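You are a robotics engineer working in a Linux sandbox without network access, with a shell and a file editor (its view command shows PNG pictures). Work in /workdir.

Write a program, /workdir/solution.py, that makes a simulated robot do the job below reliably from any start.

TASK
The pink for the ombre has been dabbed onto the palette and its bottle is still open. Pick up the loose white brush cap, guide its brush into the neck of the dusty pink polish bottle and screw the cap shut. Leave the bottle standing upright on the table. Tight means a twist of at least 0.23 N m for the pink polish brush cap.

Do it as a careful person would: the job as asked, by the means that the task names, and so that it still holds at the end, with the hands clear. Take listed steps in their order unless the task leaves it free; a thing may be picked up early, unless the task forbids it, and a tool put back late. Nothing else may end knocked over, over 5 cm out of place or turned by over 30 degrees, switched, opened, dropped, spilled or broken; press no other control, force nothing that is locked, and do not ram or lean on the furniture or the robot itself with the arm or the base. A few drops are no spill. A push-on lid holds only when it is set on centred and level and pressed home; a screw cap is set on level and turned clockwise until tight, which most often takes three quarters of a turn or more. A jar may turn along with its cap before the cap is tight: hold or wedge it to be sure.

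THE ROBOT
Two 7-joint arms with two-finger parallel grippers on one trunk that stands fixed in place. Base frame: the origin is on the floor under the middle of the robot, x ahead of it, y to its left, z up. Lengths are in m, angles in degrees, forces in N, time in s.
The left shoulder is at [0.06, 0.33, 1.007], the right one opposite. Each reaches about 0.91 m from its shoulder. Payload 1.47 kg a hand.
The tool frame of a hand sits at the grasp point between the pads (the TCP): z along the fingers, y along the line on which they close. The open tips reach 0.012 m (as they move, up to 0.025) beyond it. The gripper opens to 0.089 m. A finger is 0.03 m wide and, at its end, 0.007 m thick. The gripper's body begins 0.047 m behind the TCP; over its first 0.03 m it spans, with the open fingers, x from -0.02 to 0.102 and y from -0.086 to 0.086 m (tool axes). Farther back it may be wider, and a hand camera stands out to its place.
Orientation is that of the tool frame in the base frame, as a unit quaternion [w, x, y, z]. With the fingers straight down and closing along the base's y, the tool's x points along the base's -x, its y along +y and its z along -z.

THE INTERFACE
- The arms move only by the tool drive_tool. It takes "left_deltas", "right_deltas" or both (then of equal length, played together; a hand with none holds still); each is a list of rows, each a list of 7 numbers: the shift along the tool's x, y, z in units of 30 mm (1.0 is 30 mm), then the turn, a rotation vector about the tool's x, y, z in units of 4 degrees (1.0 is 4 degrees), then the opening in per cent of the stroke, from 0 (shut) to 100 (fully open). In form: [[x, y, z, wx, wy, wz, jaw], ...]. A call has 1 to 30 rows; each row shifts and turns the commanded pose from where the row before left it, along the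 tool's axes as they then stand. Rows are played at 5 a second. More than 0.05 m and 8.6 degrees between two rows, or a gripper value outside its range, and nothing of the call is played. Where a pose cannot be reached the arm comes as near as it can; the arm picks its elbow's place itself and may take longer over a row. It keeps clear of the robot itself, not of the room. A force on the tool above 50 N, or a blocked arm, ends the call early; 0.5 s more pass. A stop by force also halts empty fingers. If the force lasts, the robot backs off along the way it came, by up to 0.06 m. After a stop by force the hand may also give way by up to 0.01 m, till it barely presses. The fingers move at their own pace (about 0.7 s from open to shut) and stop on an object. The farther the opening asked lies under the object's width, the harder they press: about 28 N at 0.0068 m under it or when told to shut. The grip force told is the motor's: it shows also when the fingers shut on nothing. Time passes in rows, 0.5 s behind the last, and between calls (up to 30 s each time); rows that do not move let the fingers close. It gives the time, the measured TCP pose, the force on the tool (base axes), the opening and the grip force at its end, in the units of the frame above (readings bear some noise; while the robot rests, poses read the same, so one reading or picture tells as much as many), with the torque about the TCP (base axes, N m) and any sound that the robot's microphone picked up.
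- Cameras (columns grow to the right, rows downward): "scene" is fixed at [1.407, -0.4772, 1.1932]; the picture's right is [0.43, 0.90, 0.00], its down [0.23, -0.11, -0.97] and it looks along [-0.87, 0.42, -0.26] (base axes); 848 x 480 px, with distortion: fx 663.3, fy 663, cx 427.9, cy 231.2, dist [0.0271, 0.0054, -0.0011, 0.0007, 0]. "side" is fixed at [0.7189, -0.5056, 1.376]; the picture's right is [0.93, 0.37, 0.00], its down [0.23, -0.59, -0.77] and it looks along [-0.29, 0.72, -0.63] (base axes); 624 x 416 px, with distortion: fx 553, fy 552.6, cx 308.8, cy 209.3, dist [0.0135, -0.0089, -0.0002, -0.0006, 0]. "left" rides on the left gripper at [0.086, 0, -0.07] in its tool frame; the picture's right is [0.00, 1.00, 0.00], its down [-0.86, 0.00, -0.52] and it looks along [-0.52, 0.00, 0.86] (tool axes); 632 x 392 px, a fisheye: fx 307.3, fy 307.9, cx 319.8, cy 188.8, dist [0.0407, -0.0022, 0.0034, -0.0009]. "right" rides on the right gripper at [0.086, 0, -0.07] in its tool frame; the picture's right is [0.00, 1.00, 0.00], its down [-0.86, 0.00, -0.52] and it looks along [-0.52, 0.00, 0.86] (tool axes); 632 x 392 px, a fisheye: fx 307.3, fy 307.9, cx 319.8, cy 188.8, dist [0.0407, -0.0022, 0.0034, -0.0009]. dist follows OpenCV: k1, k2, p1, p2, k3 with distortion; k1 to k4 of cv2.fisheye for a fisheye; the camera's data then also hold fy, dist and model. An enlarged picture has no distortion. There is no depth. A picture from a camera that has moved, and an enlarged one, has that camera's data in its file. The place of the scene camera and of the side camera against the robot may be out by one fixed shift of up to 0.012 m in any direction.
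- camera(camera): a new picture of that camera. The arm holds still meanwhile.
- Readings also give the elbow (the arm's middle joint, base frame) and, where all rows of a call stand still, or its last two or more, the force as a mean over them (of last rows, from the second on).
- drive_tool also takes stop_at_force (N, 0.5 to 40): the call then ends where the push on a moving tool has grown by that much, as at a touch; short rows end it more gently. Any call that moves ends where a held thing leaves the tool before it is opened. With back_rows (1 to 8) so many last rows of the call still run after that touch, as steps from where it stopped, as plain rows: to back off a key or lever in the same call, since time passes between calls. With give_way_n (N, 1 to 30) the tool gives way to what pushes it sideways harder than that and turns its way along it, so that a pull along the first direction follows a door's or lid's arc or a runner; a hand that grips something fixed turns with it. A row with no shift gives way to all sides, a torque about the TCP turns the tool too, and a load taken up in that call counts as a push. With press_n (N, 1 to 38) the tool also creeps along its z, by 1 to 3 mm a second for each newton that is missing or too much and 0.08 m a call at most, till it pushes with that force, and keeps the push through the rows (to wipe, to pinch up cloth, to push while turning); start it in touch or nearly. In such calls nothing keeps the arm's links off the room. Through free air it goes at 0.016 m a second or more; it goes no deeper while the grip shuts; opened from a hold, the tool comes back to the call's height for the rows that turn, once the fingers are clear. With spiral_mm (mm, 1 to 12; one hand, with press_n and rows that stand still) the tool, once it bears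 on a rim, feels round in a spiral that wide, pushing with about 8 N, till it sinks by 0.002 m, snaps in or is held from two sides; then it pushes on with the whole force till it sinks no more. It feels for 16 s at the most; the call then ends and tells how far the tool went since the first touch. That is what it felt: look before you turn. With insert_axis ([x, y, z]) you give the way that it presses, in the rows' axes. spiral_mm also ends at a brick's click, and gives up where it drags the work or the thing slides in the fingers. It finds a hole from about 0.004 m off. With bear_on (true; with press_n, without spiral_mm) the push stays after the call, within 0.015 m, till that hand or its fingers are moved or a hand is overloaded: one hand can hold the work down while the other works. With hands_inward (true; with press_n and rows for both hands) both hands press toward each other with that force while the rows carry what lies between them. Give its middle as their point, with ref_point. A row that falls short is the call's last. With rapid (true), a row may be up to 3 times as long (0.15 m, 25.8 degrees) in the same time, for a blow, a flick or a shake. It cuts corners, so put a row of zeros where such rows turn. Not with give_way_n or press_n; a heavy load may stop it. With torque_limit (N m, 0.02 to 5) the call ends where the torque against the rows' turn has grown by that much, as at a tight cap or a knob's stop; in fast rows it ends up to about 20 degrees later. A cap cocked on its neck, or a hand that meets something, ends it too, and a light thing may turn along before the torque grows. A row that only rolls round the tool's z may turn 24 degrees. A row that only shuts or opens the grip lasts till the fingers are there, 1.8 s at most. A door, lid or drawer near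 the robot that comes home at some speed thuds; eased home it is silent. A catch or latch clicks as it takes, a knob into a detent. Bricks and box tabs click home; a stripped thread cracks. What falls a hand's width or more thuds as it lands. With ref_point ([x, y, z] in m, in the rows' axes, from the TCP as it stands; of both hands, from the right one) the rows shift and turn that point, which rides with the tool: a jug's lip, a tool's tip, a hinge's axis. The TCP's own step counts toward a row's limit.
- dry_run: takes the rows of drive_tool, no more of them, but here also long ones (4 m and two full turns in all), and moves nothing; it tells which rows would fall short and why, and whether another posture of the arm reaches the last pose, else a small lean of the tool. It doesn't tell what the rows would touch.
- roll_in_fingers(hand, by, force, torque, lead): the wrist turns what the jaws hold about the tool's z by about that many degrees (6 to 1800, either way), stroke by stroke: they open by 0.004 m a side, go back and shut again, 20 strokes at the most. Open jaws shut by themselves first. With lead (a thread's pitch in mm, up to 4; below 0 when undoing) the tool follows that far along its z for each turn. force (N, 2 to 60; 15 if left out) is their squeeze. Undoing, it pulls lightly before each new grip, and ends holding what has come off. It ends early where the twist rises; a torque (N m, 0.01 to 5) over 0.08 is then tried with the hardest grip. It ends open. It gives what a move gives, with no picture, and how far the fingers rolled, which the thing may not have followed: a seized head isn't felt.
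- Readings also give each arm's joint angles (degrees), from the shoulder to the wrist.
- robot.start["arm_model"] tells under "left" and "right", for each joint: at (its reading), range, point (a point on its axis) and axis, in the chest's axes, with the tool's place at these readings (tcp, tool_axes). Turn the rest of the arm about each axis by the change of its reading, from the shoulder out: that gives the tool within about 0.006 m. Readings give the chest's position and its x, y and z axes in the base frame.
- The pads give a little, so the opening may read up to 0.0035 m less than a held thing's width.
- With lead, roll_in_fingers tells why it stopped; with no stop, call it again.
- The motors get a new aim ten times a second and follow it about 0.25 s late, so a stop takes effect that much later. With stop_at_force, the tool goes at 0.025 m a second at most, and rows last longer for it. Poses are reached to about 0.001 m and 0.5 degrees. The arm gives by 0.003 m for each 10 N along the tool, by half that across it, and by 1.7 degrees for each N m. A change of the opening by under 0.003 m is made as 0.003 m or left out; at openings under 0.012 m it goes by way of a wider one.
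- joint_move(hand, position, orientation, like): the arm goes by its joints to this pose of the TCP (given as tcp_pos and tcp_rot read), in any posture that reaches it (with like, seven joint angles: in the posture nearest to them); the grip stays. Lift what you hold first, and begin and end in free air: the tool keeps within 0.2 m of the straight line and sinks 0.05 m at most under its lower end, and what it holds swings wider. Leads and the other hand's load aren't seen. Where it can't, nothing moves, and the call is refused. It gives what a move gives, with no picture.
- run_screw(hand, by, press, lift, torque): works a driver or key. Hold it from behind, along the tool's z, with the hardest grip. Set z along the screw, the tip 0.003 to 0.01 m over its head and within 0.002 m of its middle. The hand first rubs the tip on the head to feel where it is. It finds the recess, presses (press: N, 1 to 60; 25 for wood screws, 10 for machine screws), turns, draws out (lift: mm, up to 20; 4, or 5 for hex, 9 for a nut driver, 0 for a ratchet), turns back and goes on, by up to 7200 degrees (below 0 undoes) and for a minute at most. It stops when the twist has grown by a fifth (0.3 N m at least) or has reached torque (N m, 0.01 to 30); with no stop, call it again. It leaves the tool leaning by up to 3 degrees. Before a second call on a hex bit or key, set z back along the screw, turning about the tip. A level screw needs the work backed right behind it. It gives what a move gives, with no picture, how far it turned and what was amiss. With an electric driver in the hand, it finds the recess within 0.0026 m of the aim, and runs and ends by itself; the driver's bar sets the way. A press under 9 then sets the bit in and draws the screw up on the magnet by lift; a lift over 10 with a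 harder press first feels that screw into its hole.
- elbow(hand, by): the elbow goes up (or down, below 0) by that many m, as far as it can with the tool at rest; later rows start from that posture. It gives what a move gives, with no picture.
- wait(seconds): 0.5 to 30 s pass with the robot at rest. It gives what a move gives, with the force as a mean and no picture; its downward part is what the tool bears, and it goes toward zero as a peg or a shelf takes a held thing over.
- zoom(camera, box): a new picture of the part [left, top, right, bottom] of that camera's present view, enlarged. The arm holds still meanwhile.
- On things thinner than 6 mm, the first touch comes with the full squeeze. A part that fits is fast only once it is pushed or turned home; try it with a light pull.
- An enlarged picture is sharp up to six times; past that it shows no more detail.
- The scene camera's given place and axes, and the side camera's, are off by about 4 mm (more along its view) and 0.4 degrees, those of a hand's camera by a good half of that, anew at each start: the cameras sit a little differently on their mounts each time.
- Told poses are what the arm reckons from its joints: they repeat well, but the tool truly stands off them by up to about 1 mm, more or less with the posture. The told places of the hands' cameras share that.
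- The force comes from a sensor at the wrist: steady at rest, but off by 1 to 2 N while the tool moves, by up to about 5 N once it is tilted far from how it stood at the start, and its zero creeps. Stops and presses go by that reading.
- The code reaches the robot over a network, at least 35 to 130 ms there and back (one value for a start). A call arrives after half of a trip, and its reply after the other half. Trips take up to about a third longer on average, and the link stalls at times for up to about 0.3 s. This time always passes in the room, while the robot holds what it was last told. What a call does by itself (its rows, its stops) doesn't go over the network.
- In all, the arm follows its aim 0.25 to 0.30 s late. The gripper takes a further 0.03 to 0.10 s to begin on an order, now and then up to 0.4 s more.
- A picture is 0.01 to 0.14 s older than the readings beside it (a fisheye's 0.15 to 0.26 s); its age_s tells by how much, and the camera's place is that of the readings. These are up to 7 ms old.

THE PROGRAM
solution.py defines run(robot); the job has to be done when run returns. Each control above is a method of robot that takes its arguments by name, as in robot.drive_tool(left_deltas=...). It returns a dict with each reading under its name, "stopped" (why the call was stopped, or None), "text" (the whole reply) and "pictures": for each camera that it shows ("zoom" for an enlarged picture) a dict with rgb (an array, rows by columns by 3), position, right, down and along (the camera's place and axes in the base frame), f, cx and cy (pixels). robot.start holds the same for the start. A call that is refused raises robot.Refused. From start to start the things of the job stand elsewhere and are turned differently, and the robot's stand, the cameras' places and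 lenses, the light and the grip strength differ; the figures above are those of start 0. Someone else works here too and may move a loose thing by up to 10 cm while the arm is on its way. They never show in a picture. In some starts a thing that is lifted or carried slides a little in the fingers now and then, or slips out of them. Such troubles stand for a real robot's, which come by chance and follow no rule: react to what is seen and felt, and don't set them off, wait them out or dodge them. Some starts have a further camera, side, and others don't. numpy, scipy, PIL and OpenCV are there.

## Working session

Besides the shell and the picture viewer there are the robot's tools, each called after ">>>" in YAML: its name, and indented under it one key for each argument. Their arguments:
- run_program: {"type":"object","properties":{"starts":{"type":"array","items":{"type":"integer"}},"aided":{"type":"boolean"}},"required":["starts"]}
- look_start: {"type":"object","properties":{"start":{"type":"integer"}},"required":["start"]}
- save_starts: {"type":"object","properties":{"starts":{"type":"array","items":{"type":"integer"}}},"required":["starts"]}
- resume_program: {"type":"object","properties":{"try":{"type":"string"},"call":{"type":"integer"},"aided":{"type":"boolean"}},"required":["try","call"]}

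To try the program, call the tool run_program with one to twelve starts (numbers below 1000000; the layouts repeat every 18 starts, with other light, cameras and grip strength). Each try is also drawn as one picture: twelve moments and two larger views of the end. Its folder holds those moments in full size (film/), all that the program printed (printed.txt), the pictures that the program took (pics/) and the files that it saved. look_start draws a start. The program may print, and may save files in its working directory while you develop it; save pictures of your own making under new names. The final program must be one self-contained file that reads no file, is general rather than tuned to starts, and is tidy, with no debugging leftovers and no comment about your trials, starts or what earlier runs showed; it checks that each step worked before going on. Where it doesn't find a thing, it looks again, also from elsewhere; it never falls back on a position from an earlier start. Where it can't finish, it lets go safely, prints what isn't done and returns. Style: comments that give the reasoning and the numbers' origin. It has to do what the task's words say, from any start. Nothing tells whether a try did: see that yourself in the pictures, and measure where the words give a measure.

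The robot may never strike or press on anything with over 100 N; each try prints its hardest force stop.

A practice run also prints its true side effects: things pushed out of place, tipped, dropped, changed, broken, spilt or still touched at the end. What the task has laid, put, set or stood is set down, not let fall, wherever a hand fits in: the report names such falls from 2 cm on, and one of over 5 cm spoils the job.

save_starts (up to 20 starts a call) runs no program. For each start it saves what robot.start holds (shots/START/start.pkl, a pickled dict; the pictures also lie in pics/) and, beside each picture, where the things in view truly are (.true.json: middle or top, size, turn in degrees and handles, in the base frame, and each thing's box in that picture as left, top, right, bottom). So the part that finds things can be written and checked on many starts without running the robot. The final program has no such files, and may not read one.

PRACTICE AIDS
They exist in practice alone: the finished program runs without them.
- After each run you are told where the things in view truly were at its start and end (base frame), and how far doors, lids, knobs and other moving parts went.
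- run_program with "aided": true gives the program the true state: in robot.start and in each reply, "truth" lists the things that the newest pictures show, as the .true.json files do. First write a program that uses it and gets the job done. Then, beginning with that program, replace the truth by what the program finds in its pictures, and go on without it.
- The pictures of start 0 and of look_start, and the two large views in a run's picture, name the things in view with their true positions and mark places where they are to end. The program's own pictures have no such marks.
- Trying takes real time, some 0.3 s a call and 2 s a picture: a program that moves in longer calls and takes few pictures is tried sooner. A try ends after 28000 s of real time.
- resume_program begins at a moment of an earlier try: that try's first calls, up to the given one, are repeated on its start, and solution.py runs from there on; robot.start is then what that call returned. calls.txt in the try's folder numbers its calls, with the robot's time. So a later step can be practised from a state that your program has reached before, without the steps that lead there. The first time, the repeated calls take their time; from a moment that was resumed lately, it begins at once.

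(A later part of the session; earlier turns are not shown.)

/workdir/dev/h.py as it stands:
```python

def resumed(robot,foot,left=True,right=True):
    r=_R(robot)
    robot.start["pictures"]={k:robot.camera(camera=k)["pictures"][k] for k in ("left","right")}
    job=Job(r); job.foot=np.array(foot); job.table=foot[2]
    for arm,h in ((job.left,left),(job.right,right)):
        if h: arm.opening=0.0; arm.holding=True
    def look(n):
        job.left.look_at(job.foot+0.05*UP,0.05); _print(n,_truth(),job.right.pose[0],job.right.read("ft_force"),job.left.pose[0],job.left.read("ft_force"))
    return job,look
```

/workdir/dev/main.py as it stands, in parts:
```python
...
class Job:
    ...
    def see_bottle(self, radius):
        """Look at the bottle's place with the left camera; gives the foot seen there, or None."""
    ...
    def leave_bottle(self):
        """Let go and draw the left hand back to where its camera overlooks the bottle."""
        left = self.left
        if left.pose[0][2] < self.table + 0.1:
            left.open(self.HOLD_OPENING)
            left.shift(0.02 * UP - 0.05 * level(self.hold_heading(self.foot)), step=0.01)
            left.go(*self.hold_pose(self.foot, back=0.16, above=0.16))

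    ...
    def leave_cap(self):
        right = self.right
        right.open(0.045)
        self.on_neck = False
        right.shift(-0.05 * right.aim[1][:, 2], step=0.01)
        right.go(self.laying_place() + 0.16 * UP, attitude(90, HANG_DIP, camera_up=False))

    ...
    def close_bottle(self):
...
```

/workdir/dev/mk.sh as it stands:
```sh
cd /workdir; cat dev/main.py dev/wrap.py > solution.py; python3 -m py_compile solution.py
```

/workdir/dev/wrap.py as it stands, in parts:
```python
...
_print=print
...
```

>>> resume_program:
  try: "021_start55"
  call: 36
  aided: true

```text
start 55: the program crashed; ended at 189 s after 112 calls; force stops 0; side effects: none; picture: runs/033_start55/film.png
truly, at the start (base frame, m): pink polish bottle middle [0.674, 0.062, 0.787], turned 91.0 degrees; red nail tip middle [0.775, 0.244, 0.79], turned -170.0 degrees; dotting tool middle [0.723, 0.39, 0.764], turned 179.0 degrees; tip stand middle [0.78, 0.245, 0.775], turned -170.0 degrees; liner brush middle [0.74, 0.395, 0.764], turned -178.0 degrees; bare nail tip middle [0.845, 0.25, 0.79], turned 175.0 degrees; tip stand middle [0.85, 0.25, 0.775], turned 175.0 degrees; pink polish brush cap middle [0.71, -0.165, 0.772], turned 90.0 degrees; long timer button middle [0.94, 0.36, 0.865], slid to -0.0 (shut 0.0, open 0.003); ombre sponge middle [0.77, -0.175, 0.768]; gel pot lid middle [0.95, 0.24, 0.785], turned -80.0 degrees; medium timer button middle [0.94, 0.448, 0.865], slid to -0.0 (shut 0.0, open 0.003); sweater gel pot middle [0.95, 0.24, 0.774], turned -80.0 degrees; short timer button middle [0.94, 0.475, 0.865], slid to -0.0 (shut 0.0, open 0.003); acrylic palette middle [0.8, -0.046, 0.764], turned -82.0 degrees; ombre nail tip middle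 [0.963, 0.152, 0.801], turned -176.0 degrees
truly, at the end (base frame, m): pink polish bottle middle [0.634, 0.045, 0.787], turned 91.0 degrees; pink polish brush cap middle [0.634, 0.045, 0.806], turned 82.0 degrees; red nail tip middle [0.775, 0.244, 0.79], turned -170.0 degrees; acrylic palette middle [0.8, -0.046, 0.764], turned -82.0 degrees; tip stand middle [0.78, 0.245, 0.775], turned -170.0 degrees; bare nail tip middle [0.845, 0.25, 0.79], turned 175.0 degrees; ombre sponge middle [0.77, -0.175, 0.768]; tip stand middle [0.85, 0.25, 0.775], turned 175.0 degrees; filter drawer middle [0.858, -0.37, 0.802], slid to -0.0 (shut 0.0, open 0.132); purple gel nail tip middle [0.769, -0.524, 0.79], turned 170.0 degrees; pleated filter middle [0.873, -0.37, 0.806], turned -90.0 degrees; tip stand middle [0.775, -0.525, 0.775], turned 170.0 degrees; collector fan middle [0.874, -0.37, 0.782], turned to 0.0 degrees (shut 0.0, open 360.0); dotting tool middle [0.723, 0.39, 0.764], turned 179.0 degrees; bare nail tip middle [0.962, 0.085, 0.801], turned -179.0 degrees; bare nail tip middle [0.962, 0.051, 0.801], turned -177.0 degrees
truly, parts that move: long timer button slides from 0 (shut) to 3 (open) mm: -0 at the start, -0 to -0 on the way, -0 at the end; medium timer button slides from 0 (shut) to 3 (open) mm: -0 at the start, -0 to -0 on the way, -0 at the end; short timer button slides from 0 (shut) to 3 (open) mm: -0 at the start, -0 to -0 on the way, -0 at the end; filter drawer slides from 0 (shut) to 132 (open) mm: -0 at the start, -0 to -0 on the way, -0 at the end; collector fan turns from 0 (shut) to 360 (open) degrees: 0 at the start, 0 to 0 on the way, 0 at the end
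let go 1 bottle=[0.631, 0.044, 0.787] yaw 90.0 tilt 0 cap=[0.645, -0.088, 0.772] yaw 90.0 tilt 91 [ 0.6442 -0.1165  0.89  ] [-3.   0.3 -0.6] [0.6269 0.052  0.887 ] [ 0.1 -2.2  1.2]
on bottle=[0.634, 0.046, 0.788] yaw 91.0 tilt 0 cap=[0.634, 0.046, 0.806] yaw 82.0 tilt 0 [0.632  0.028  0.8336] [-2.  -1.3  3.2] [0.6283 0.0547 0.7867] [-0.2  0.3  1.4]
let go 2 bottle=[0.634, 0.045, 0.787] yaw 91.0 tilt 0 cap=[0.634, 0.045, 0.806] yaw 82.0 tilt 0 [ 0.6455 -0.1041  0.9173] [-2.1  0.1  0.2] [0.6271 0.0528 0.8863] [-0.2 -2.2  1.6]
Traceback (most recent call last):
  File "solution.py", line 1233, in run
    job.close_bottle()
    ~~~~~~~~~~~~~~~~^^
  File "solution.py", line 1171, in f
    try: r=g(s,*a,**k)
           ~^^^^^^^^^^
  File "solution.py", line 1077, in close_bottle
    axis = self.put_cap_on()
  File "solution.py", line 1171, in f
    try: r=g(s,*a,**k)
           ~^^^^^^^^^^
  File "solution.py", line 1057, in put_cap_on
    self.hold_bottle()
    ~~~~~~~~~~~~~~~~^^
  File "solution.py", line 1171, in f
    try: r=g(s,*a,**k)
           ~^^^^^^^^^^
  File "solution.py", line 677, in hold_bottle
    self.take_bottle()
    ~~~~~~~~~~~~~~~~^^
  File "solution.py", line 1171, in f
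    try: r=g(s,*a,**k)
           ~^^^^^^^^^^
  File "solution.py", line 632, in take_bottle
    raise Trouble("the left hand did not get hold of the bottle")
<run_path>.Trouble: the left hand did not get hold of the bottle
```

```bash
cd /workdir; d=$(ls -d runs/033*); grep -nE "^(=====|> (let_go|grab|lay|carry|recover|straddle|draw)|< (let_go|grab|lay_cap_h|search|take_cap|straddle|draw|set_cap|put))|TROUBLE|left the tool" $d/dev.log | cut -c1-150; python3 dev/sum.py 033
```

```text
1:> let_go
2:> lay_cap_back
21:< let_go None foot [0.6325 0.0415 0.7605]
37:> straddle [0.6347 0.0439 0.7605] 0.0
49:< straddle True foot [0.6346 0.0437 0.7604]
59:< search_cap (array([ 0.6448, -0.053 ,  0.7722]), array([0.0038, 1.    , 0.    ])) foot [0.6346 0.0437 0.7604]
65:> grab_cap ('right', np.float64(89.7811152622508), 40, 0, 1)
76:< grab_cap True foot [0.6346 0.0437 0.7604]
82:< take_cap None foot [0.6346 0.0437 0.7604]
130:< set_cap_on True foot [0.6346 0.0437 0.7604]
132:< put_cap_on [0.6341 0.0452 0.8153] foot [0.6346 0.0437 0.7604]
134:> let_go
147:< let_go None foot [0.6346 0.0437 0.7604]
169:< search_bottle [0.6368 0.0663 0.7604] foot [0.6346 0.0437 0.7604]
205:< search_bottle [0.635  0.0475 0.7604] foot [0.6314 0.0532 0.7604]
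214:< search_bottle [0.6375 0.0693 0.7604] foot [0.635  0.0475 0.7604]
233:< take_bottle TROUBLE the left hand did not get hold of the bottle
234:< hold_bottle TROUBLE the left hand did not get hold of the bottle
235:< put_cap_on TROUBLE the left hand did not get hold of the bottle
236:< close_bottle TROUBLE the left hand did not get hold of the bottle
033_start55 t=189.3 g=28 take_bottle=2 search_bottle=3 lay_cap_back=1
    misfit [0.9, 0.8, 1.1] depth [(7.6, 7.6)] went [[-0.1, 1.5, -0.1]] Frange [0. 0. 0.] early max 0.0 peak 0.0 [] [] ['the left hand did not get hold of the bottle']
```

```bash
cd /workdir; d=$(ls -d runs/033*); sed -n 126,138p $d/dev.log | cut -c1-120; awk '$2>130 && $2<160' $d/calls.txt | tr '\n' ';'; cat > dev/t2.py <<'E'

def run(robot):
    job,look=resumed(robot,[0.6346,0.0437,0.7604])
    job.leave_cap()
    job.close_bottle()
    job.leave_bottle()
    _print(job.see_bottle(0.06))
E
cat dev/main.py dev/wrap.py dev/h.py dev/place.py dev/t2.py > solution.py
```

```text
  #56 t=123.5 right n=1 p=[0.6323, 0.0265, 0.8446] F=[-2.3, 0.0, -0.6] w=0.0236 g=27.7 q=[ 166  -48 -133   98   10   26 
  #57 t=127.1 right n=20 p=[0.6321, 0.0267, 0.8336] F=[-2.5, 0.0, 0.5] w=0.0236 g=28.0 q=[ 166  -50 -133   98   10   25 
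  #58 t=144.3 right n=3 p=[0.632, 0.028, 0.8336] F=[-2.0, -1.3, 3.2] w=0.0236 g=27.4 q=[ 166  -50 -132   99    9   23  1
PRINT rim depth 0.007564744551766013 0.007564744551766013
< set_cap_on True foot [0.6346 0.0437 0.7604]
< insert_brush [0.6341 0.0452 0.8153] foot [0.6346 0.0437 0.7604]
< put_cap_on [0.6341 0.0452 0.8153] foot [0.6346 0.0437 0.7604]
  #59 zoom left bottle=[0.634, 0.046, 0.788] yaw 91.0 tilt 0 cap=[0.634, 0.046, 0.806] yaw 82.0 tilt 0
> let_go
> leave_cap
  #60 t=146.5 right n=1 p=[0.632, 0.027, 0.8337] F=[-2.5, 0.1, -0.5] w=0.0448 g=0.0 q=[ 166  -50 -132   99    9   24  10
  #61 t=147.3 right n=1 p=[0.632, 0.027, 0.8337] F=[-2.6, 0.2, -0.5] w=0.0448 g=0.1 q=[ 166  -50 -132   99    9   24  10
  #62 t=148.9 right n=5 p=[0.6261, -0.0047, 0.8674] F=[-2.8, -0.1, -0.3] w=0.0448 g=0.1 q=[ 159  -45 -128  103   10   28
97 144.3 s drive_tool;98 144.4 s zoom;99 146.5 s drive_tool;100 147.3 s drive_tool;101 148.9 s drive_tool;102 149.7 s drive_tool;103 151.3 s drive_tool;104 152.3 s drive_tool;105 153.1 s drive_tool;106 154.5 s drive_tool;107 154.5 s zoom;108 158.4 s drive_tool;109 159.2 s drive_tool;
```

>>> resume_program:
  try: "033_start55"
  call: 97
  aided: true

```text
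start 55: the program ran to its end; ended at 312 s after 150 calls; force stops 0; side effects: none; picture: runs/034_start55/film.png
truly, at the start (base frame, m): pink polish bottle middle [0.674, 0.062, 0.787], turned 91.0 degrees; red nail tip middle [0.775, 0.244, 0.79], turned -170.0 degrees; dotting tool middle [0.723, 0.39, 0.764], turned 179.0 degrees; tip stand middle [0.78, 0.245, 0.775], turned -170.0 degrees; liner brush middle [0.74, 0.395, 0.764], turned -178.0 degrees; bare nail tip middle [0.845, 0.25, 0.79], turned 175.0 degrees; tip stand middle [0.85, 0.25, 0.775], turned 175.0 degrees; pink polish brush cap middle [0.71, -0.165, 0.772], turned 90.0 degrees; long timer button middle [0.94, 0.36, 0.865], slid to -0.0 (shut 0.0, open 0.003); ombre sponge middle [0.77, -0.175, 0.768]; gel pot lid middle [0.95, 0.24, 0.785], turned -80.0 degrees; medium timer button middle [0.94, 0.448, 0.865], slid to -0.0 (shut 0.0, open 0.003); sweater gel pot middle [0.95, 0.24, 0.774], turned -80.0 degrees; short timer button middle [0.94, 0.475, 0.865], slid to -0.0 (shut 0.0, open 0.003); acrylic palette middle [0.8, -0.046, 0.764], turned -82.0 degrees; ombre nail tip middle [0.963, 0.152, 0.801], turned -176.0 degrees
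truly, at the end (base frame, m): pink polish bottle middle [0.635, 0.044, 0.787], turned 92.0 degrees; pink polish brush cap middle [0.635, 0.044, 0.803], turned 5.0 degrees; ombre sponge middle [0.77, -0.175, 0.768]; acrylic palette middle [0.8, -0.046, 0.764], turned -82.0 degrees; red nail tip middle [0.775, 0.244, 0.79], turned -170.0 degrees; top gel brush cap middle [0.925, -0.155, 0.803], turned -82.0 degrees; tip stand middle [0.78, 0.245, 0.775], turned -170.0 degrees; top gel bottle middle [0.925, -0.155, 0.787], turned -82.0 degrees; dotting tool middle [0.723, 0.39, 0.764], turned 179.0 degrees; liner brush middle [0.74, 0.395, 0.764], turned -178.0 degrees; base gel brush cap middle [0.975, -0.085, 0.803], turned -102.0 degrees; bare nail tip middle [0.845, 0.25, 0.79], turned 175.0 degrees; base gel bottle middle [0.975, -0.085, 0.787], turned -102.0 degrees; pump dish middle [0.985, -0.205, 0.856], slid to -0.0 (shut 0.0, open 0.006); bare nail tip middle [0.962, 0.017, 0.801], turned 175.0 degrees; pump head middle [0.985, -0.205, 0.807], turned -90.0 degrees
truly, parts that move: long timer button slides from 0 (shut) to 3 (open) mm: -0 at the start, -0 to -0 on the way, -0 at the end; medium timer button slides from 0 (shut) to 3 (open) mm: -0 at the start, -0 to -0 on the way, -0 at the end; short timer button slides from 0 (shut) to 3 (open) mm: -0 at the start, -0 to -0 on the way, -0 at the end; filter drawer slides from 0 (shut) to 132 (open) mm: -0 at the start, -0 to -0 on the way, -0 at the end; pump dish slides from 0 (shut) to 6 (open) mm: -0 at the start, -0 to -0 on the way, -0 at the end
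[0.6389 0.0429 0.7604]
```

```bash
cd /workdir; d=$(ls -d runs/034*); grep -v "PRINT twist" $d/dev.log | sed -n 1,50p | cut -c1-170; python3 dev/sum.py 034
```

```text
> leave_cap
  #1 t=146.3 right n=1 p=[0.6318, 0.0269, 0.8337] F=[-2.6, 0.0, -0.4] w=0.0448 g=0.1 q=[ 166  -50 -132   99    9   24  105]
  #2 t=147.1 right n=1 p=[0.6318, 0.0269, 0.8337] F=[-2.7, 0.1, -0.4] w=0.0448 g=0.1 q=[ 166  -50 -132   99    9   24  105]
  #3 t=148.8 right n=5 p=[0.6259, -0.0042, 0.8674] F=[-2.9, 0.1, -1.0] w=0.0448 g=0.1 q=[ 159  -45 -128  103   10   28  104]
  #4 t=149.6 right n=1 p=[0.6269, -0.0044, 0.8671] F=[-2.9, 0.0, -0.6] w=0.0448 g=0.0 q=[ 159  -45 -128  103   10   28  104]
  #5 t=151.2 right n=5 p=[0.6456, -0.1033, 0.917] F=[-2.7, 0.5, -0.1] w=0.0448 g=0.0 q=[ 147  -42 -125   95    8   49   96]
  #6 t=151.9 right n=1 p=[0.646, -0.1038, 0.9171] F=[-2.6, 0.4, 0.1] w=0.0448 g=0.0 q=[ 147  -42 -125   95    8   49   96]
< leave_cap None foot [0.6346 0.0437 0.7604]
> close_bottle
> put_cap_on
> hold_bottle
< hold_bottle None foot [0.6346 0.0437 0.7604]
> find_mouth
  #7 zoom left bottle=[0.634, 0.045, 0.788] yaw 91.0 tilt 0 cap=[0.634, 0.045, 0.806] yaw 82.0 tilt 0
mouth_in -> None
< find_mouth None foot [0.6346 0.0437 0.7604]
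> take_cap_from_neck
  #8 t=153.5 right n=1 p=[0.6459, -0.1037, 0.9171] F=[-2.5, 0.1, 0.0] w=0.0498 g=0.1 q=[ 147  -42 -125   95    8   49   96]
  #9 t=154.3 right n=1 p=[0.646, -0.1038, 0.9171] F=[-2.4, 0.4, 0.2] w=0.0498 g=0.1 q=[ 147  -42 -125   95    8   49   96]
  #10 t=156.1 right n=5 p=[0.6541, 0.0044, 0.8987] F=[-2.4, 0.6, 1.0] w=0.0498 g=0.1 q=[ 174  -63 -130   56   -3   75   88]
  #11 t=156.9 right n=1 p=[0.6516, 0.0095, 0.8754] F=[-2.4, 0.5, 0.9] w=0.0498 g=0.1 q=[ 173  -64 -130   59   -4   72   88]
  #12 t=159.7 right n=11 p=[0.6401, 0.0324, 0.8445] F=[-2.5, 0.5, 1.1] w=0.0498 g=0.2 q=[ 174  -66 -130   62   -5   67   88]
  #13 t=160.9 right n=1 p=[0.6403, 0.0324, 0.8446] F=[-2.0, 1.2, 1.4] w=0.0236 g=28.0 q=[ 174  -66 -130   62   -5   67   88]
  #14 t=161.9 right n=2 p=[0.6403, 0.0325, 0.8446] F=[-1.7, 1.2, 1.1] w=0.0236 g=28.2 q=[ 174  -66 -130   62   -5   67   88]
< take_cap_from_neck True foot [0.6346 0.0437 0.7604]
> draw_brush_out 0.9041879728794338
  #15 t=163.2 right n=16 p=[0.6403, 0.0316, 0.8475] F=[-2.0, 1.1, 0.6] w=0.0236 g=28.0 q=[ 174  -65 -130   62   -5   67   88] stopped in row 3 (right hand): the force on 
  #16 t=164.2 right n=1 p=[0.6398, 0.0323, 0.847] F=[-2.7, 0.8, 1.0] w=0.0357 g=0.0 q=[ 174  -65 -130   62   -5   67   88]
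  #17 t=165.0 right n=1 p=[0.64, 0.0322, 0.847] F=[-2.5, 0.8, 0.9] w=0.0357 g=0.0 q=[ 174  -65 -130   62   -5   67   88]
  #18 t=166.2 left n=1 p=[0.6282, 0.0525, 0.7893] F=[-0.1, -2.2, 1.4] w=0.06 g=0.0 q=[ 138  -81 -112  123    4  -22  -89]
  #19 t=167.0 left n=1 p=[0.6282, 0.0525, 0.7893] F=[-0.1, -2.1, 1.6] w=0.06 g=0.0 q=[ 138  -81 -112  123    4  -22  -89]
  #20 t=167.8 left n=1 p=[0.6273, 0.0539, 0.7872] F=[0.0, -2.2, 1.4] w=0.06 g=0.0 q=[ 138  -81 -112  123    4  -21  -89]
  #21 t=169.5 left n=1 p=[0.6274, 0.054, 0.7872] F=[0.0, -2.1, 1.5] w=0.0331 g=27.6 q=[ 138  -81 -112  123    4  -21  -89]
  #22 t=170.6 left n=2 p=[0.6274, 0.054, 0.7872] F=[0.0, -2.0, 1.4] w=0.0331 g=27.6 q=[ 138  -81 -112  123    4  -21  -89]
< draw_brush_out False foot [0.6346 0.0437 0.7604]
< put_cap_on [0.6346 0.0437 0.7604] foot [0.6346 0.0437 0.7604]
> screw_cap [0.6346 0.0437 0.7604]
> stroke [0.6346 0.0437 0.7604]
> grip_for_stroke [0.6346 0.0437 0.7604]
  #23 t=171.3 right n=1 p=[0.64, 0.0322, 0.847] F=[-2.5, 0.6, 1.0] w=0.0357 g=0.0 q=[ 174  -65 -130   62   -5   67   88]
  #24 t=172.2 right n=1 p=[0.6399, 0.0322, 0.847] F=[-2.5, 0.8, 1.0] w=0.0357 g=0.1 q=[ 174  -65 -130   62   -5   67   88]
  #25 t=173.1 right n=1 p=[0.6402, 0.032, 0.8405] F=[-2.5, 0.8, 1.0] w=0.0357 g=0.0 q=[ 174  -66 -130   63   -5   66   88]
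  #26 t=173.9 right n=1 p=[0.6401, 0.032, 0.8404] F=[-2.4, 0.7, 0.9] w=0.0357 g=0.0 q=[ 174  -66 -130   63   -5   66   88]
  #27 t=174.7 right n=1 p=[0.6393, 0.0335, 0.8403] F=[-2.4, 0.5, 0.9] w=0.0357 g=0.0 q=[ 174  -66 -130   63   -5   66   88]
  #28 t=175.7 right n=1 p=[0.6398, 0.034, 0.8407] F=[-3.1, 1.7, 3.2] w=0.0236 g=28.0 q=[ 174  -66 -130   62   -5   66   88]
  #29 t=176.7 right n=2 p=[0.6398, 0.0339, 0.8407] F=[-3.3, 1.7, 3.6] w=0.0236 g=27.7 q=[ 174  -66 -130   62   -5   66   88]
< grip_for_stroke -0.19524750000000018 foot [0.6346 0.0437 0.7604]
  #30 t=177.9 right n=3 p=[0.6372, 0.0321, 0.8406] F=[-3.3, 1.5, 3.3] w=0.0236 g=28.3 q=[ 168  -60 -129   78   -2   50   96]
  #31 t=179.1 right n=3 p=[0.6351, 0.0317, 0.8403] F=[-2.7, 1.8, 0.4] w=0.0236 g=27.7 q=[ 166  -55 -129   90    0   36  104]
  #32 t=180.3 right n=3 p=[0.6329, 0.032, 0.8403] F=[-2.3, 2.4, -0.7] w=0.0236 g=27.9 q=[ 166  -50 -132   99    2   24  114]
034_start55 t=312.4 g=28 draw_brush_out=1 take_cap_from_neck=1
    misfit [] depth [] went [] Frange [2.8 3.3 3.8] early max 0.08 peak 0.362 ['444 0.3622249999999998 2'] [] []
```

```bash
cd /workdir; sh dev/mk.sh
```

```text
(no output)
```

>>> run_program:
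  starts: [100,101,102,103,104,105,106,107,108,109,110,111]

```text
start 100: the program ran to its end; ended at 216 s after 176 calls; force stops 0; side effects: none; picture: runs/035_start100/film.png
truly, at the start (base frame, m): pink polish bottle middle [0.479, -0.019, 0.787], turned 126.0 degrees; pink polish brush cap middle [0.66, -0.215, 0.772], turned 90.0 degrees; ombre sponge middle [0.72, -0.225, 0.768]; acrylic palette middle [0.75, -0.096, 0.764], turned -82.0 degrees
truly, at the end (base frame, m): pink polish bottle middle [0.477, -0.02, 0.787], turned 127.0 degrees; ombre sponge middle [0.72, -0.225, 0.768]; acrylic palette middle [0.75, -0.096, 0.764], turned -82.0 degrees; pink polish brush cap middle [0.477, -0.02, 0.803], turned -10.0 degrees; top gel brush cap middle [0.875, -0.205, 0.803], turned -82.0 degrees; top gel bottle middle [0.875, -0.205, 0.787], turned -82.0 degrees; base gel brush cap middle [0.925, -0.135, 0.803], turned -102.0 degrees; base gel bottle middle [0.925, -0.135, 0.787], turned -102.0 degrees; filter drawer middle [0.808, -0.42, 0.802], slid to -0.0 (shut 0.0, open 0.132); pleated filter middle [0.823, -0.42, 0.806], turned -90.0 degrees; bare nail tip middle [0.912, -0.033, 0.801], turned 175.0 degrees; tip stand middle [0.918, -0.033, 0.785], turned 175.0 degrees; bare nail tip middle [0.912, 0.001, 0.801], turned -177.0 degrees; dust collector middle [0.835, -0.42, 0.793], turned -90.0 degrees; red nail tip middle [0.725, 0.194, 0.79], turned -170.0 degrees; tip stand middle [0.918, 0.001, 0.785], turned -177.0 degrees
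truly, parts that move: filter drawer slides from 0 (shut) to 132 (open) mm: -0 at the start, -0 to -0 on the way, -0 at the end; pump dish slides from 0 (shut) to 6 (open) mm: -0 at the start, -0 to -0 on the way, -0 at the end; lamp arm turns from 0 (shut) to 70 (open) degrees: 0 at the start, 0 to 0 on the way, 0 at the end
Done: the cap is tight and the bottle stands upright.

start 101: the program ran to its end; ended at 342 s after 266 calls; force stops 0; side effects: none; picture: runs/035_start101/film.png
truly, at the start (base frame, m): pink polish bottle middle [0.695, 0.155, 0.787], turned 135.0 degrees; pink polish brush cap middle [0.71, -0.165, 0.772], turned 90.0 degrees; ombre sponge middle [0.77, -0.175, 0.768]; red nail tip middle [0.775, 0.244, 0.79], turned -170.0 degrees
truly, at the end (base frame, m): pink polish bottle middle [0.697, 0.153, 0.787], turned 131.0 degrees; ombre sponge middle [0.77, -0.175, 0.768]; pink polish brush cap middle [0.697, 0.153, 0.803], turned -80.0 degrees; acrylic palette middle [0.8, -0.046, 0.764], turned -82.0 degrees; red nail tip middle [0.775, 0.244, 0.79], turned -170.0 degrees; dotting tool middle [0.723, 0.39, 0.764], turned 179.0 degrees; tip stand middle [0.78, 0.245, 0.775], turned -170.0 degrees; liner brush middle [0.74, 0.395, 0.764], turned -178.0 degrees; top gel brush cap middle [0.925, -0.155, 0.803], turned -82.0 degrees; bare nail tip middle [0.845, 0.25, 0.79], turned 175.0 degrees; top gel bottle middle [0.925, -0.155, 0.787], turned -82.0 degrees; tip stand middle [0.85, 0.25, 0.775], turned 175.0 degrees; base gel brush cap middle [0.975, -0.085, 0.803], turned -102.0 degrees; filter drawer middle [0.858, -0.37, 0.802], slid to -0.0 (shut 0.0, open 0.132); base gel bottle middle [0.975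, -0.085, 0.787], turned -102.0 degrees; pleated filter middle [0.873, -0.37, 0.806], turned -90.0 degrees
truly, parts that move: filter drawer slides from 0 (shut) to 132 (open) mm: -0 at the start, -0 to -0 on the way, -0 at the end; collector switch slides from 0 (shut) to 16 (open) mm: 0 at the start, 0 to 0 on the way, 0 at the end; long timer button slides from 0 (shut) to 3 (open) mm: -0 at the start, -0 to -0 on the way, -0 at the end; pump dish slides from 0 (shut) to 6 (open) mm: -0 at the start, -0 to -0 on the way, -0 at the end
Done: the cap is tight and the bottle stands upright.

start 102: the program ran to its end; ended at 251 s after 198 calls; force stops 0; side effects: none; picture: runs/035_start102/film.png
truly, at the start (base frame, m): pink polish bottle middle [0.697, 0.242, 0.787], turned -66.0 degrees; pink polish brush cap middle [0.71, -0.165, 0.772], turned 90.0 degrees; ombre sponge middle [0.77, -0.175, 0.768]; acrylic palette middle [0.8, -0.046, 0.764], turned -82.0 degrees
truly, at the end (base frame, m): pink polish bottle middle [0.7, 0.245, 0.787], turned -56.0 degrees; ombre sponge middle [0.77, -0.175, 0.768]; pink polish brush cap middle [0.7, 0.245, 0.803], turned 24.0 degrees; acrylic palette middle [0.8, -0.046, 0.764], turned -82.0 degrees; dotting tool middle [0.723, 0.39, 0.764], turned 179.0 degrees; liner brush middle [0.74, 0.395, 0.764], turned -178.0 degrees; red nail tip middle [0.775, 0.244, 0.79], turned -170.0 degrees; tip stand middle [0.78, 0.245, 0.775], turned -170.0 degrees; top gel brush cap middle [0.925, -0.155, 0.803], turned -82.0 degrees; top gel bottle middle [0.925, -0.155, 0.787], turned -82.0 degrees; bare nail tip middle [0.845, 0.25, 0.79], turned 175.0 degrees; base gel brush cap middle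 [0.975, -0.085, 0.803], turned -102.0 degrees; tip stand middle [0.85, 0.25, 0.775], turned 175.0 degrees; filter drawer middle [0.858, -0.37, 0.802], slid to -0.0 (shut 0.0, open 0.132); base gel bottle middle [0.975, -0.085, 0.787], turned -102.0 degrees; pump dish middle [0.985, -0.205, 0.856], slid to -0.0 (shut 0.0, open 0.006)
truly, parts that move: filter drawer slides from 0 (shut) to 132 (open) mm: -0 at the start, -0 to -0 on the way, -0 at the end; collector switch slides from 0 (shut) to 16 (open) mm: 0 at the start, 0 to 0 on the way, 0 at the end; long timer button slides from 0 (shut) to 3 (open) mm: -0 at the start, -0 to -0 on the way, -0 at the end; medium timer button slides from 0 (shut) to 3 (open) mm: -0 at the start, -0 to -0 on the way, -0 at the end; pump dish slides from 0 (shut) to 6 (open) mm: -0 at the start, -0 to -0 on the way, -0 at the end
Done: the cap is tight and the bottle stands upright.

start 103: the program ran to its end; ended at 231 s after 194 calls; force stops 0; side effects: none; picture: runs/035_start103/film.png
truly, at the start (base frame, m): pink polish bottle middle [0.78, 0.192, 0.787], turned 169.0 degrees; pink polish brush cap middle [0.71, -0.115, 0.772], turned 90.0 degrees; ombre sponge middle [0.77, -0.125, 0.768]; acrylic palette middle [0.8, 0.004, 0.764], turned -82.0 degrees; red nail tip middle [0.775, 0.294, 0.79], turned -170.0 degrees
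truly, at the end (base frame, m): pink polish bottle middle [0.778, 0.192, 0.787], turned 163.0 degrees; ombre sponge middle [0.77, -0.125, 0.768]; red nail tip middle [0.775, 0.294, 0.79], turned -170.0 degrees; pink polish brush cap middle [0.778, 0.192, 0.803], turned 12.0 degrees; tip stand middle [0.78, 0.295, 0.775], turned -170.0 degrees; dotting tool middle [0.723, 0.44, 0.764], turned 179.0 degrees; acrylic palette middle [0.8, 0.004, 0.764], turned -82.0 degrees; bare nail tip middle [0.845, 0.3, 0.79], turned 175.0 degrees; liner brush middle [0.74, 0.445, 0.764], turned -178.0 degrees; tip stand middle [0.85, 0.3, 0.775], turned 175.0 degrees; top gel brush cap middle [0.925, -0.105, 0.803], turned -82.0 degrees; top gel bottle middle [0.925, -0.105, 0.787], turned -82.0 degrees; filter drawer middle [0.858, -0.32, 0.802], slid to -0.0 (shut 0.0, open 0.132); pleated filter middle [0.873, -0.32, 0.806], turned -90.0 degrees; gel pot lid middle [0.95, 0.29, 0.785], turned -80.0 degrees; sweater gel pot middle [0.95, 0.29, 0.774], turned -80.0 degrees
truly, parts that move: filter drawer slides from 0 (shut) to 132 (open) mm: -0 at the start, -0 to -0 on the way, -0 at the end; collector switch slides from 0 (shut) to 16 (open) mm: 0 at the start, 0 to 0 on the way, 0 at the end; sanding band turns from 0 (shut) to 360 (open) degrees: -0 at the start, -0 to -0 on the way, -0 at the end; file speed ring turns from 0 (shut) to 120 (open) degrees: 60 at the start, 60 to 60 on the way, 60 at the end
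Done: the cap is tight and the bottle stands upright.

start 104: the program ran to its end; ended at 78 s after 85 calls; force stops 0; side effects: none; picture: runs/035_start104/film.png
truly, at the start (base frame, m): pink polish bottle middle [0.669, 0.042, 0.787], turned -155.0 degrees
truly, at the end (base frame, m): pink polish bottle middle [0.632, 0.037, 0.787], turned -156.0 degrees; dotting tool middle [0.773, 0.44, 0.764], turned 179.0 degrees; red nail tip middle [0.825, 0.294, 0.79], turned -170.0 degrees; liner brush middle [0.79, 0.445, 0.764], turned -178.0 degrees; tip stand middle [0.83, 0.295, 0.775], turned -170.0 degrees; purple gel nail tip middle [0.819, -0.474, 0.79], turned 170.0 degrees; tip stand middle [0.825, -0.475, 0.775], turned 170.0 degrees; ombre sponge middle [0.82, -0.125, 0.768]; filter drawer middle [0.908, -0.32, 0.802], slid to -0.0 (shut 0.0, open 0.132); bare nail tip middle [0.895, 0.3, 0.79], turned 175.0 degrees; pleated filter middle [0.923, -0.32, 0.806], turned -90.0 degrees; buffing block middle [0.83, -0.545, 0.772], turned -6.0 degrees; tip stand middle [0.9, 0.3, 0.775], turned 175.0 degrees; pink polish brush cap middle [0.805, -0.036, 0.772], turned 9.0 degrees; dust collector middle [0.935, -0.32, 0.793], turned -90.0 degrees
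truly, parts that move: filter drawer slides from 0 (shut) to 132 (open) mm: -0 at the start, -0 to -0 on the way, -0 at the end; pump dish slides from 0 (shut) to 6 (open) mm: -0 at the start, -0 to -0 on the way, -0 at the end; collector fan turns from 0 (shut) to 360 (open) degrees: 0 at the start, 0 to 0 on the way, 0 at the end
Not done: the right hand did not get to [ 0.56 -0.32  0.97] (None)

start 105: the program ran to its end; ended at 210 s after 171 calls; force stops 0; side effects: none; picture: runs/035_start105/film.png
truly, at the start (base frame, m): pink polish bottle middle [0.527, -0.02, 0.787], turned 48.0 degrees; pink polish brush cap middle [0.71, -0.165, 0.772], turned 90.0 degrees; ombre sponge middle [0.77, -0.175, 0.768]; purple gel nail tip middle [0.77, -0.524, 0.79], turned 170.0 degrees; filter drawer middle [0.858, -0.37, 0.802], slid to -0.0 (shut 0.0, open 0.132); tip stand middle [0.775, -0.525, 0.775], turned 170.0 degrees; pleated filter middle [0.873, -0.37, 0.806], turned -90.0 degrees; dust collector middle [0.885, -0.37, 0.793], turned -90.0 degrees; buffing block middle [0.78, -0.595, 0.772], turned -6.0 degrees; collector switch middle [0.955, -0.414, 0.83], slid to 0.0 (shut 0.0, open 0.016)
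truly, at the end (base frame, m): pink polish bottle middle [0.527, -0.019, 0.787], turned 50.0 degrees; ombre sponge middle [0.77, -0.175, 0.768]; pink polish brush cap middle [0.527, -0.019, 0.803], turned -5.0 degrees; acrylic palette middle [0.8, -0.046, 0.764], turned -82.0 degrees; top gel brush cap middle [0.925, -0.155, 0.803], turned -82.0 degrees; top gel bottle middle [0.925, -0.155, 0.787], turned -82.0 degrees; filter drawer middle [0.858, -0.37, 0.802], slid to -0.0 (shut 0.0, open 0.132); pleated filter middle [0.873, -0.37, 0.806], turned -90.0 degrees; dust collector middle [0.885, -0.37, 0.793], turned -90.0 degrees; base gel brush cap middle [0.975, -0.085, 0.803], turned -102.0 degrees; red nail tip middle [0.775, 0.244, 0.79], turned -170.0 degrees; base gel bottle middle [0.975, -0.085, 0.787], turned -102.0 degrees; tip stand middle [0.78, 0.245, 0.775], turned -170.0 degrees; bare nail tip middle [0.962, 0.017, 0.801], turned 175.0 degrees; purple gel nail tip middle [0.77, -0.524, 0.79], turned 170.0 degrees; tip stand middle [0.968, 0.017, 0.785], turned 175.0 degrees
truly, parts that move: filter drawer slides from 0 (shut) to 132 (open) mm: -0 at the start, -0 to -0 on the way, -0 at the end; collector switch slides from 0 (shut) to 16 (open) mm: 0 at the start, 0 to 0 on the way, 0 at the end; pump dish slides from 0 (shut) to 6 (open) mm: -0 at the start, -0 to -0 on the way, -0 at the end
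Done: the cap is tight and the bottle stands upright.

start 106: the program ran to its end; ended at 201 s after 174 calls; force stops 0; side effects: none; picture: runs/035_start106/film.png
truly, at the start (base frame, m): pink polish bottle middle [0.612, -0.051, 0.787], turned -53.0 degrees
truly, at the end (base frame, m): pink polish bottle middle [0.612, -0.051, 0.787], turned -51.0 degrees; pink polish brush cap middle [0.612, -0.051, 0.803], turned -4.0 degrees; ombre sponge middle [0.82, -0.175, 0.768]; acrylic palette middle [0.85, -0.046, 0.764], turned -82.0 degrees; filter drawer middle [0.908, -0.37, 0.802], slid to -0.0 (shut 0.0, open 0.132); pleated filter middle [0.923, -0.37, 0.806], turned -90.0 degrees; top gel brush cap middle [0.975, -0.155, 0.803], turned -82.0 degrees; red nail tip middle [0.825, 0.244, 0.79], turned -170.0 degrees; top gel bottle middle [0.975, -0.155, 0.787], turned -82.0 degrees; tip stand middle [0.83, 0.245, 0.775], turned -170.0 degrees; dust collector middle [0.935, -0.37, 0.793], turned -90.0 degrees; purple gel nail tip middle [0.819, -0.524, 0.79], turned 170.0 degrees; pump dish middle [1.035, -0.205, 0.856], slid to -0.0 (shut 0.0, open 0.006); pump head middle [1.035, -0.205, 0.807], turned -90.0 degrees; tip stand middle [0.825, -0.525, 0.775], turned 170.0 degrees; remover pump bottle middle [1.035, -0.205, 0.802], turned -90.0 degrees
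truly, parts that move: filter drawer slides from 0 (shut) to 132 (open) mm: -0 at the start, -0 to -0 on the way, -0 at the end; pump dish slides from 0 (shut) to 6 (open) mm: -0 at the start, -0 to -0 on the way, -0 at the end
Done: the cap is tight and the bottle stands upright.

start 107: the program ran to its end; ended at 220 s after 178 calls; force stops 0; side effects: none; picture: runs/035_start107/film.png
truly, at the start (base frame, m): pink polish bottle middle [0.555, 0.033, 0.787], turned 107.0 degrees; pink polish brush cap middle [0.71, -0.215, 0.772], turned 90.0 degrees; red nail tip middle [0.775, 0.194, 0.79], turned -170.0 degrees; dotting tool middle [0.723, 0.34, 0.764], turned 179.0 degrees
truly, at the end (base frame, m): pink polish bottle middle [0.557, 0.034, 0.787], turned 103.0 degrees; pink polish brush cap middle [0.557, 0.034, 0.803], turned -5.0 degrees; acrylic palette middle [0.8, -0.096, 0.764], turned -82.0 degrees; ombre sponge middle [0.77, -0.225, 0.768]; top gel brush cap middle [0.925, -0.205, 0.803], turned -82.0 degrees; top gel bottle middle [0.925, -0.205, 0.787], turned -82.0 degrees; red nail tip middle [0.775, 0.194, 0.79], turned -170.0 degrees; dotting tool middle [0.723, 0.34, 0.764], turned 179.0 degrees; bare nail tip middle [0.962, -0.033, 0.801], turned 175.0 degrees; tip stand middle [0.78, 0.195, 0.775], turned -170.0 degrees; base gel bottle middle [0.975, -0.135, 0.787], turned -102.0 degrees; bare nail tip middle [0.962, 0.001, 0.801], turned -177.0 degrees; tip stand middle [0.968, -0.033, 0.785], turned 175.0 degrees; liner brush middle [0.74, 0.345, 0.764], turned -178.0 degrees; tip stand middle [0.968, 0.001, 0.785], turned -177.0 degrees; bare nail tip middle [0.962, 0.035, 0.801], turned -179.0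 degrees
truly, parts that move: filter drawer slides from 0 (shut) to 132 (open) mm: -0 at the start, -0 to -0 on the way, -0 at the end; collector switch slides from 0 (shut) to 16 (open) mm: 0 at the start, 0 to 0 on the way, 0 at the end; pump dish slides from 0 (shut) to 6 (open) mm: -0 at the start, -0 to -0 on the way, -0 at the end
Done: the cap is tight and the bottle stands upright.

start 108: the program ran to its end; ended at 200 s after 172 calls; force stops 0; side effects: none; picture: runs/035_start108/film.png
truly, at the start (base frame, m): pink polish bottle middle [0.561, 0.102, 0.787], turned 25.0 degrees; pink polish brush cap middle [0.71, -0.165, 0.772], turned 90.0 degrees; ombre sponge middle [0.77, -0.175, 0.768]; red nail tip middle [0.775, 0.244, 0.79], turned -170.0 degrees
truly, at the end (base frame, m): pink polish bottle middle [0.561, 0.102, 0.787], turned 28.0 degrees; pink polish brush cap middle [0.561, 0.102, 0.803], turned 7.0 degrees; acrylic palette middle [0.8, -0.046, 0.764], turned -82.0 degrees; ombre sponge middle [0.77, -0.175, 0.768]; top gel brush cap middle [0.925, -0.155, 0.803], turned -82.0 degrees; top gel bottle middle [0.925, -0.155, 0.787], turned -82.0 degrees; red nail tip middle [0.775, 0.244, 0.79], turned -170.0 degrees; bare nail tip middle [0.962, 0.017, 0.801], turned 175.0 degrees; bare nail tip middle [0.962, 0.051, 0.801], turned -177.0 degrees; dotting tool middle [0.723, 0.39, 0.764], turned 179.0 degrees; tip stand middle [0.78, 0.245, 0.775], turned -170.0 degrees; tip stand middle [0.968, 0.017, 0.785], turned 175.0 degrees; tip stand middle [0.968, 0.051, 0.785], turned -177.0 degrees; bare nail tip middle [0.962, 0.085, 0.801], turned -179.0 degrees; liner brush middle [0.74, 0.395,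 0.764], turned -178.0 degrees; tip stand middle [0.968, 0.085, 0.785], turned -179.0 degrees
truly, parts that move: filter drawer slides from 0 (shut) to 132 (open) mm: -0 at the start, -0 to -0 on the way, -0 at the end; collector switch slides from 0 (shut) to 16 (open) mm: 0 at the start, 0 to 0 on the way, 0 at the end
Done: the cap is tight and the bottle stands upright.

start 109: the program ran to its end; ended at 227 s after 201 calls; force stops 0; side effects: none; picture: runs/035_start109/film.png
truly, at the start (base frame, m): pink polish bottle middle [0.674, 0.062, 0.787], turned 91.0 degrees; red nail tip middle [0.775, 0.244, 0.79], turned -170.0 degrees
truly, at the end (base frame, m): pink polish bottle middle [0.673, 0.061, 0.787], turned 73.0 degrees; pink polish brush cap middle [0.673, 0.061, 0.803], turned -12.0 degrees; ombre sponge middle [0.77, -0.175, 0.768]; acrylic palette middle [0.8, -0.046, 0.764], turned -82.0 degrees; red nail tip middle [0.775, 0.244, 0.79], turned -170.0 degrees; tip stand middle [0.78, 0.245, 0.775], turned -170.0 degrees; top gel brush cap middle [0.925, -0.155, 0.803], turned -82.0 degrees; dotting tool middle [0.722, 0.39, 0.764], turned 179.0 degrees; top gel bottle middle [0.925, -0.155, 0.787], turned -82.0 degrees; bare nail tip middle [0.844, 0.25, 0.79], turned 175.0 degrees; liner brush middle [0.74, 0.395, 0.764], turned -178.0 degrees; tip stand middle [0.85, 0.25, 0.775], turned 175.0 degrees; base gel brush cap middle [0.975, -0.085, 0.803], turned -102.0 degrees; filter drawer middle [0.858, -0.37, 0.802], slid to -0.0 (shut 0.0, open 0.132); pump dish middle [0.985, -0.205, 0.856], slid to -0.0 (shut 0.0, open 0.006); base gel bottle middle [0.975, -0.085, 0.787], turned -102.0 degrees
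truly, parts that move: filter drawer slides from 0 (shut) to 132 (open) mm: -0 at the start, -0 to -0 on the way, -0 at the end; collector switch slides from 0 (shut) to 16 (open) mm: 0 at the start, 0 to 0 on the way, 0 at the end; pump dish slides from 0 (shut) to 6 (open) mm: -0 at the start, -0 to -0 on the way, -0 at the end
Done: the cap is tight and the bottle stands upright.

start 110: the program ran to its end; ended at 250 s after 199 calls; force stops 0; side effects: none; picture: runs/035_start110/film.png
truly, at the start (base frame, m): pink polish bottle middle [0.809, 0.013, 0.787], turned 57.0 degrees; pink polish brush cap middle [0.66, -0.215, 0.772], turned 90.0 degrees; red nail tip middle [0.725, 0.194, 0.79], turned -170.0 degrees; dotting tool middle [0.673, 0.34, 0.764], turned 179.0 degrees; tip stand middle [0.73, 0.195, 0.775], turned -170.0 degrees; ombre sponge middle [0.72, -0.225, 0.768]; liner brush middle [0.69, 0.345, 0.764], turned -178.0 degrees
truly, at the end (base frame, m): pink polish bottle middle [0.811, 0.019, 0.787], turned 39.0 degrees; red nail tip middle [0.725, 0.194, 0.79], turned -170.0 degrees; tip stand middle [0.73, 0.195, 0.775], turned -170.0 degrees; bare nail tip middle [0.795, 0.2, 0.79], turned 175.0 degrees; acrylic palette middle [0.75, -0.096, 0.764], turned -82.0 degrees; ombre sponge middle [0.72, -0.225, 0.768]; tip stand middle [0.8, 0.2, 0.775], turned 175.0 degrees; pink polish brush cap middle [0.811, 0.019, 0.803], turned -13.0 degrees; long timer button middle [0.89, 0.31, 0.865], slid to -0.0 (shut 0.0, open 0.003); gel pot lid middle [0.9, 0.19, 0.785], turned -80.0 degrees; ombre nail tip middle [0.913, 0.102, 0.801], turned -176.0 degrees; dotting tool middle [0.673, 0.34, 0.764], turned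 179.0 degrees; sweater gel pot middle [0.9, 0.19, 0.774], turned -80.0 degrees; liner brush middle [0.69, 0.345, 0.764], turned -178.0 degrees; top gel brush cap middle [0.875, -0.205, 0.803], turned -82.0 degrees; bare nail tip middle [0.912, 0.069, 0.801], turned 178.0 degrees
truly, parts that move: filter drawer slides from 0 (shut) to 132 (open) mm: -0 at the start, -0 to -0 on the way, -0 at the end; pump dish slides from 0 (shut) to 6 (open) mm: -0 at the start, -0 to -0 on the way, -0 at the end; collector switch slides from 0 (shut) to 16 (open) mm: 0 at the start, 0 to 0 on the way, 0 at the end; long timer button slides from 0 (shut) to 3 (open) mm: -0 at the start, -0 to -0 on the way, -0 at the end
Done: the cap is tight and the bottle stands upright.

start 111: the program ran to its end; ended at 81 s after 57 calls; force stops 0; side effects: none; picture: runs/035_start111/film.png
truly, at the start (base frame, m): pink polish bottle middle [0.695, 0.074, 0.787], turned -100.0 degrees; pink polish brush cap middle [0.71, -0.115, 0.772], turned 90.0 degrees; ombre sponge middle [0.77, -0.125, 0.768]
truly, at the end (base frame, m): pink polish bottle middle [0.695, 0.074, 0.787], turned -100.0 degrees; acrylic palette middle [0.8, 0.004, 0.764], turned -82.0 degrees; red nail tip middle [0.775, 0.294, 0.79], turned -170.0 degrees; tip stand middle [0.78, 0.295, 0.775], turned -170.0 degrees; pink polish brush cap middle [0.71, -0.115, 0.772], turned 90.0 degrees; bare nail tip middle [0.845, 0.3, 0.79], turned 175.0 degrees; tip stand middle [0.85, 0.3, 0.775], turned 175.0 degrees; ombre sponge middle [0.77, -0.125, 0.768]; bare nail tip middle [0.962, 0.135, 0.801], turned -179.0 degrees; bare nail tip middle [0.962, 0.101, 0.801], turned -177.0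 degrees; bare nail tip middle [0.963, 0.169, 0.801], turned 178.0 degrees; bare nail tip middle [0.963, 0.067, 0.801], turned 175.0 degrees; tip stand middle [0.968, 0.135, 0.785], turned -179.0 degrees; tip stand middle [0.968, 0.101, 0.785], turned -177.0 degrees; stand rail middle [0.968, 0.135, 0.765], turned -90.0 degrees; tip stand middle [0.968, 0.169, 0.785], turned 178.0 degrees
truly, parts that move: filter drawer slides from 0 (shut) to 132 (open) mm: -0 at the start, -0 to -0 on the way, -0 at the end; sanding band turns from 0 (shut) to 360 (open) degrees: -0 at the start, -0 to -0 on the way, -0 at the end; file speed ring turns from 0 (shut) to 120 (open) degrees: 60 at the start, 60 to 60 on the way, 60 at the end
Not done: the left hand did not get hold of the bottle
```

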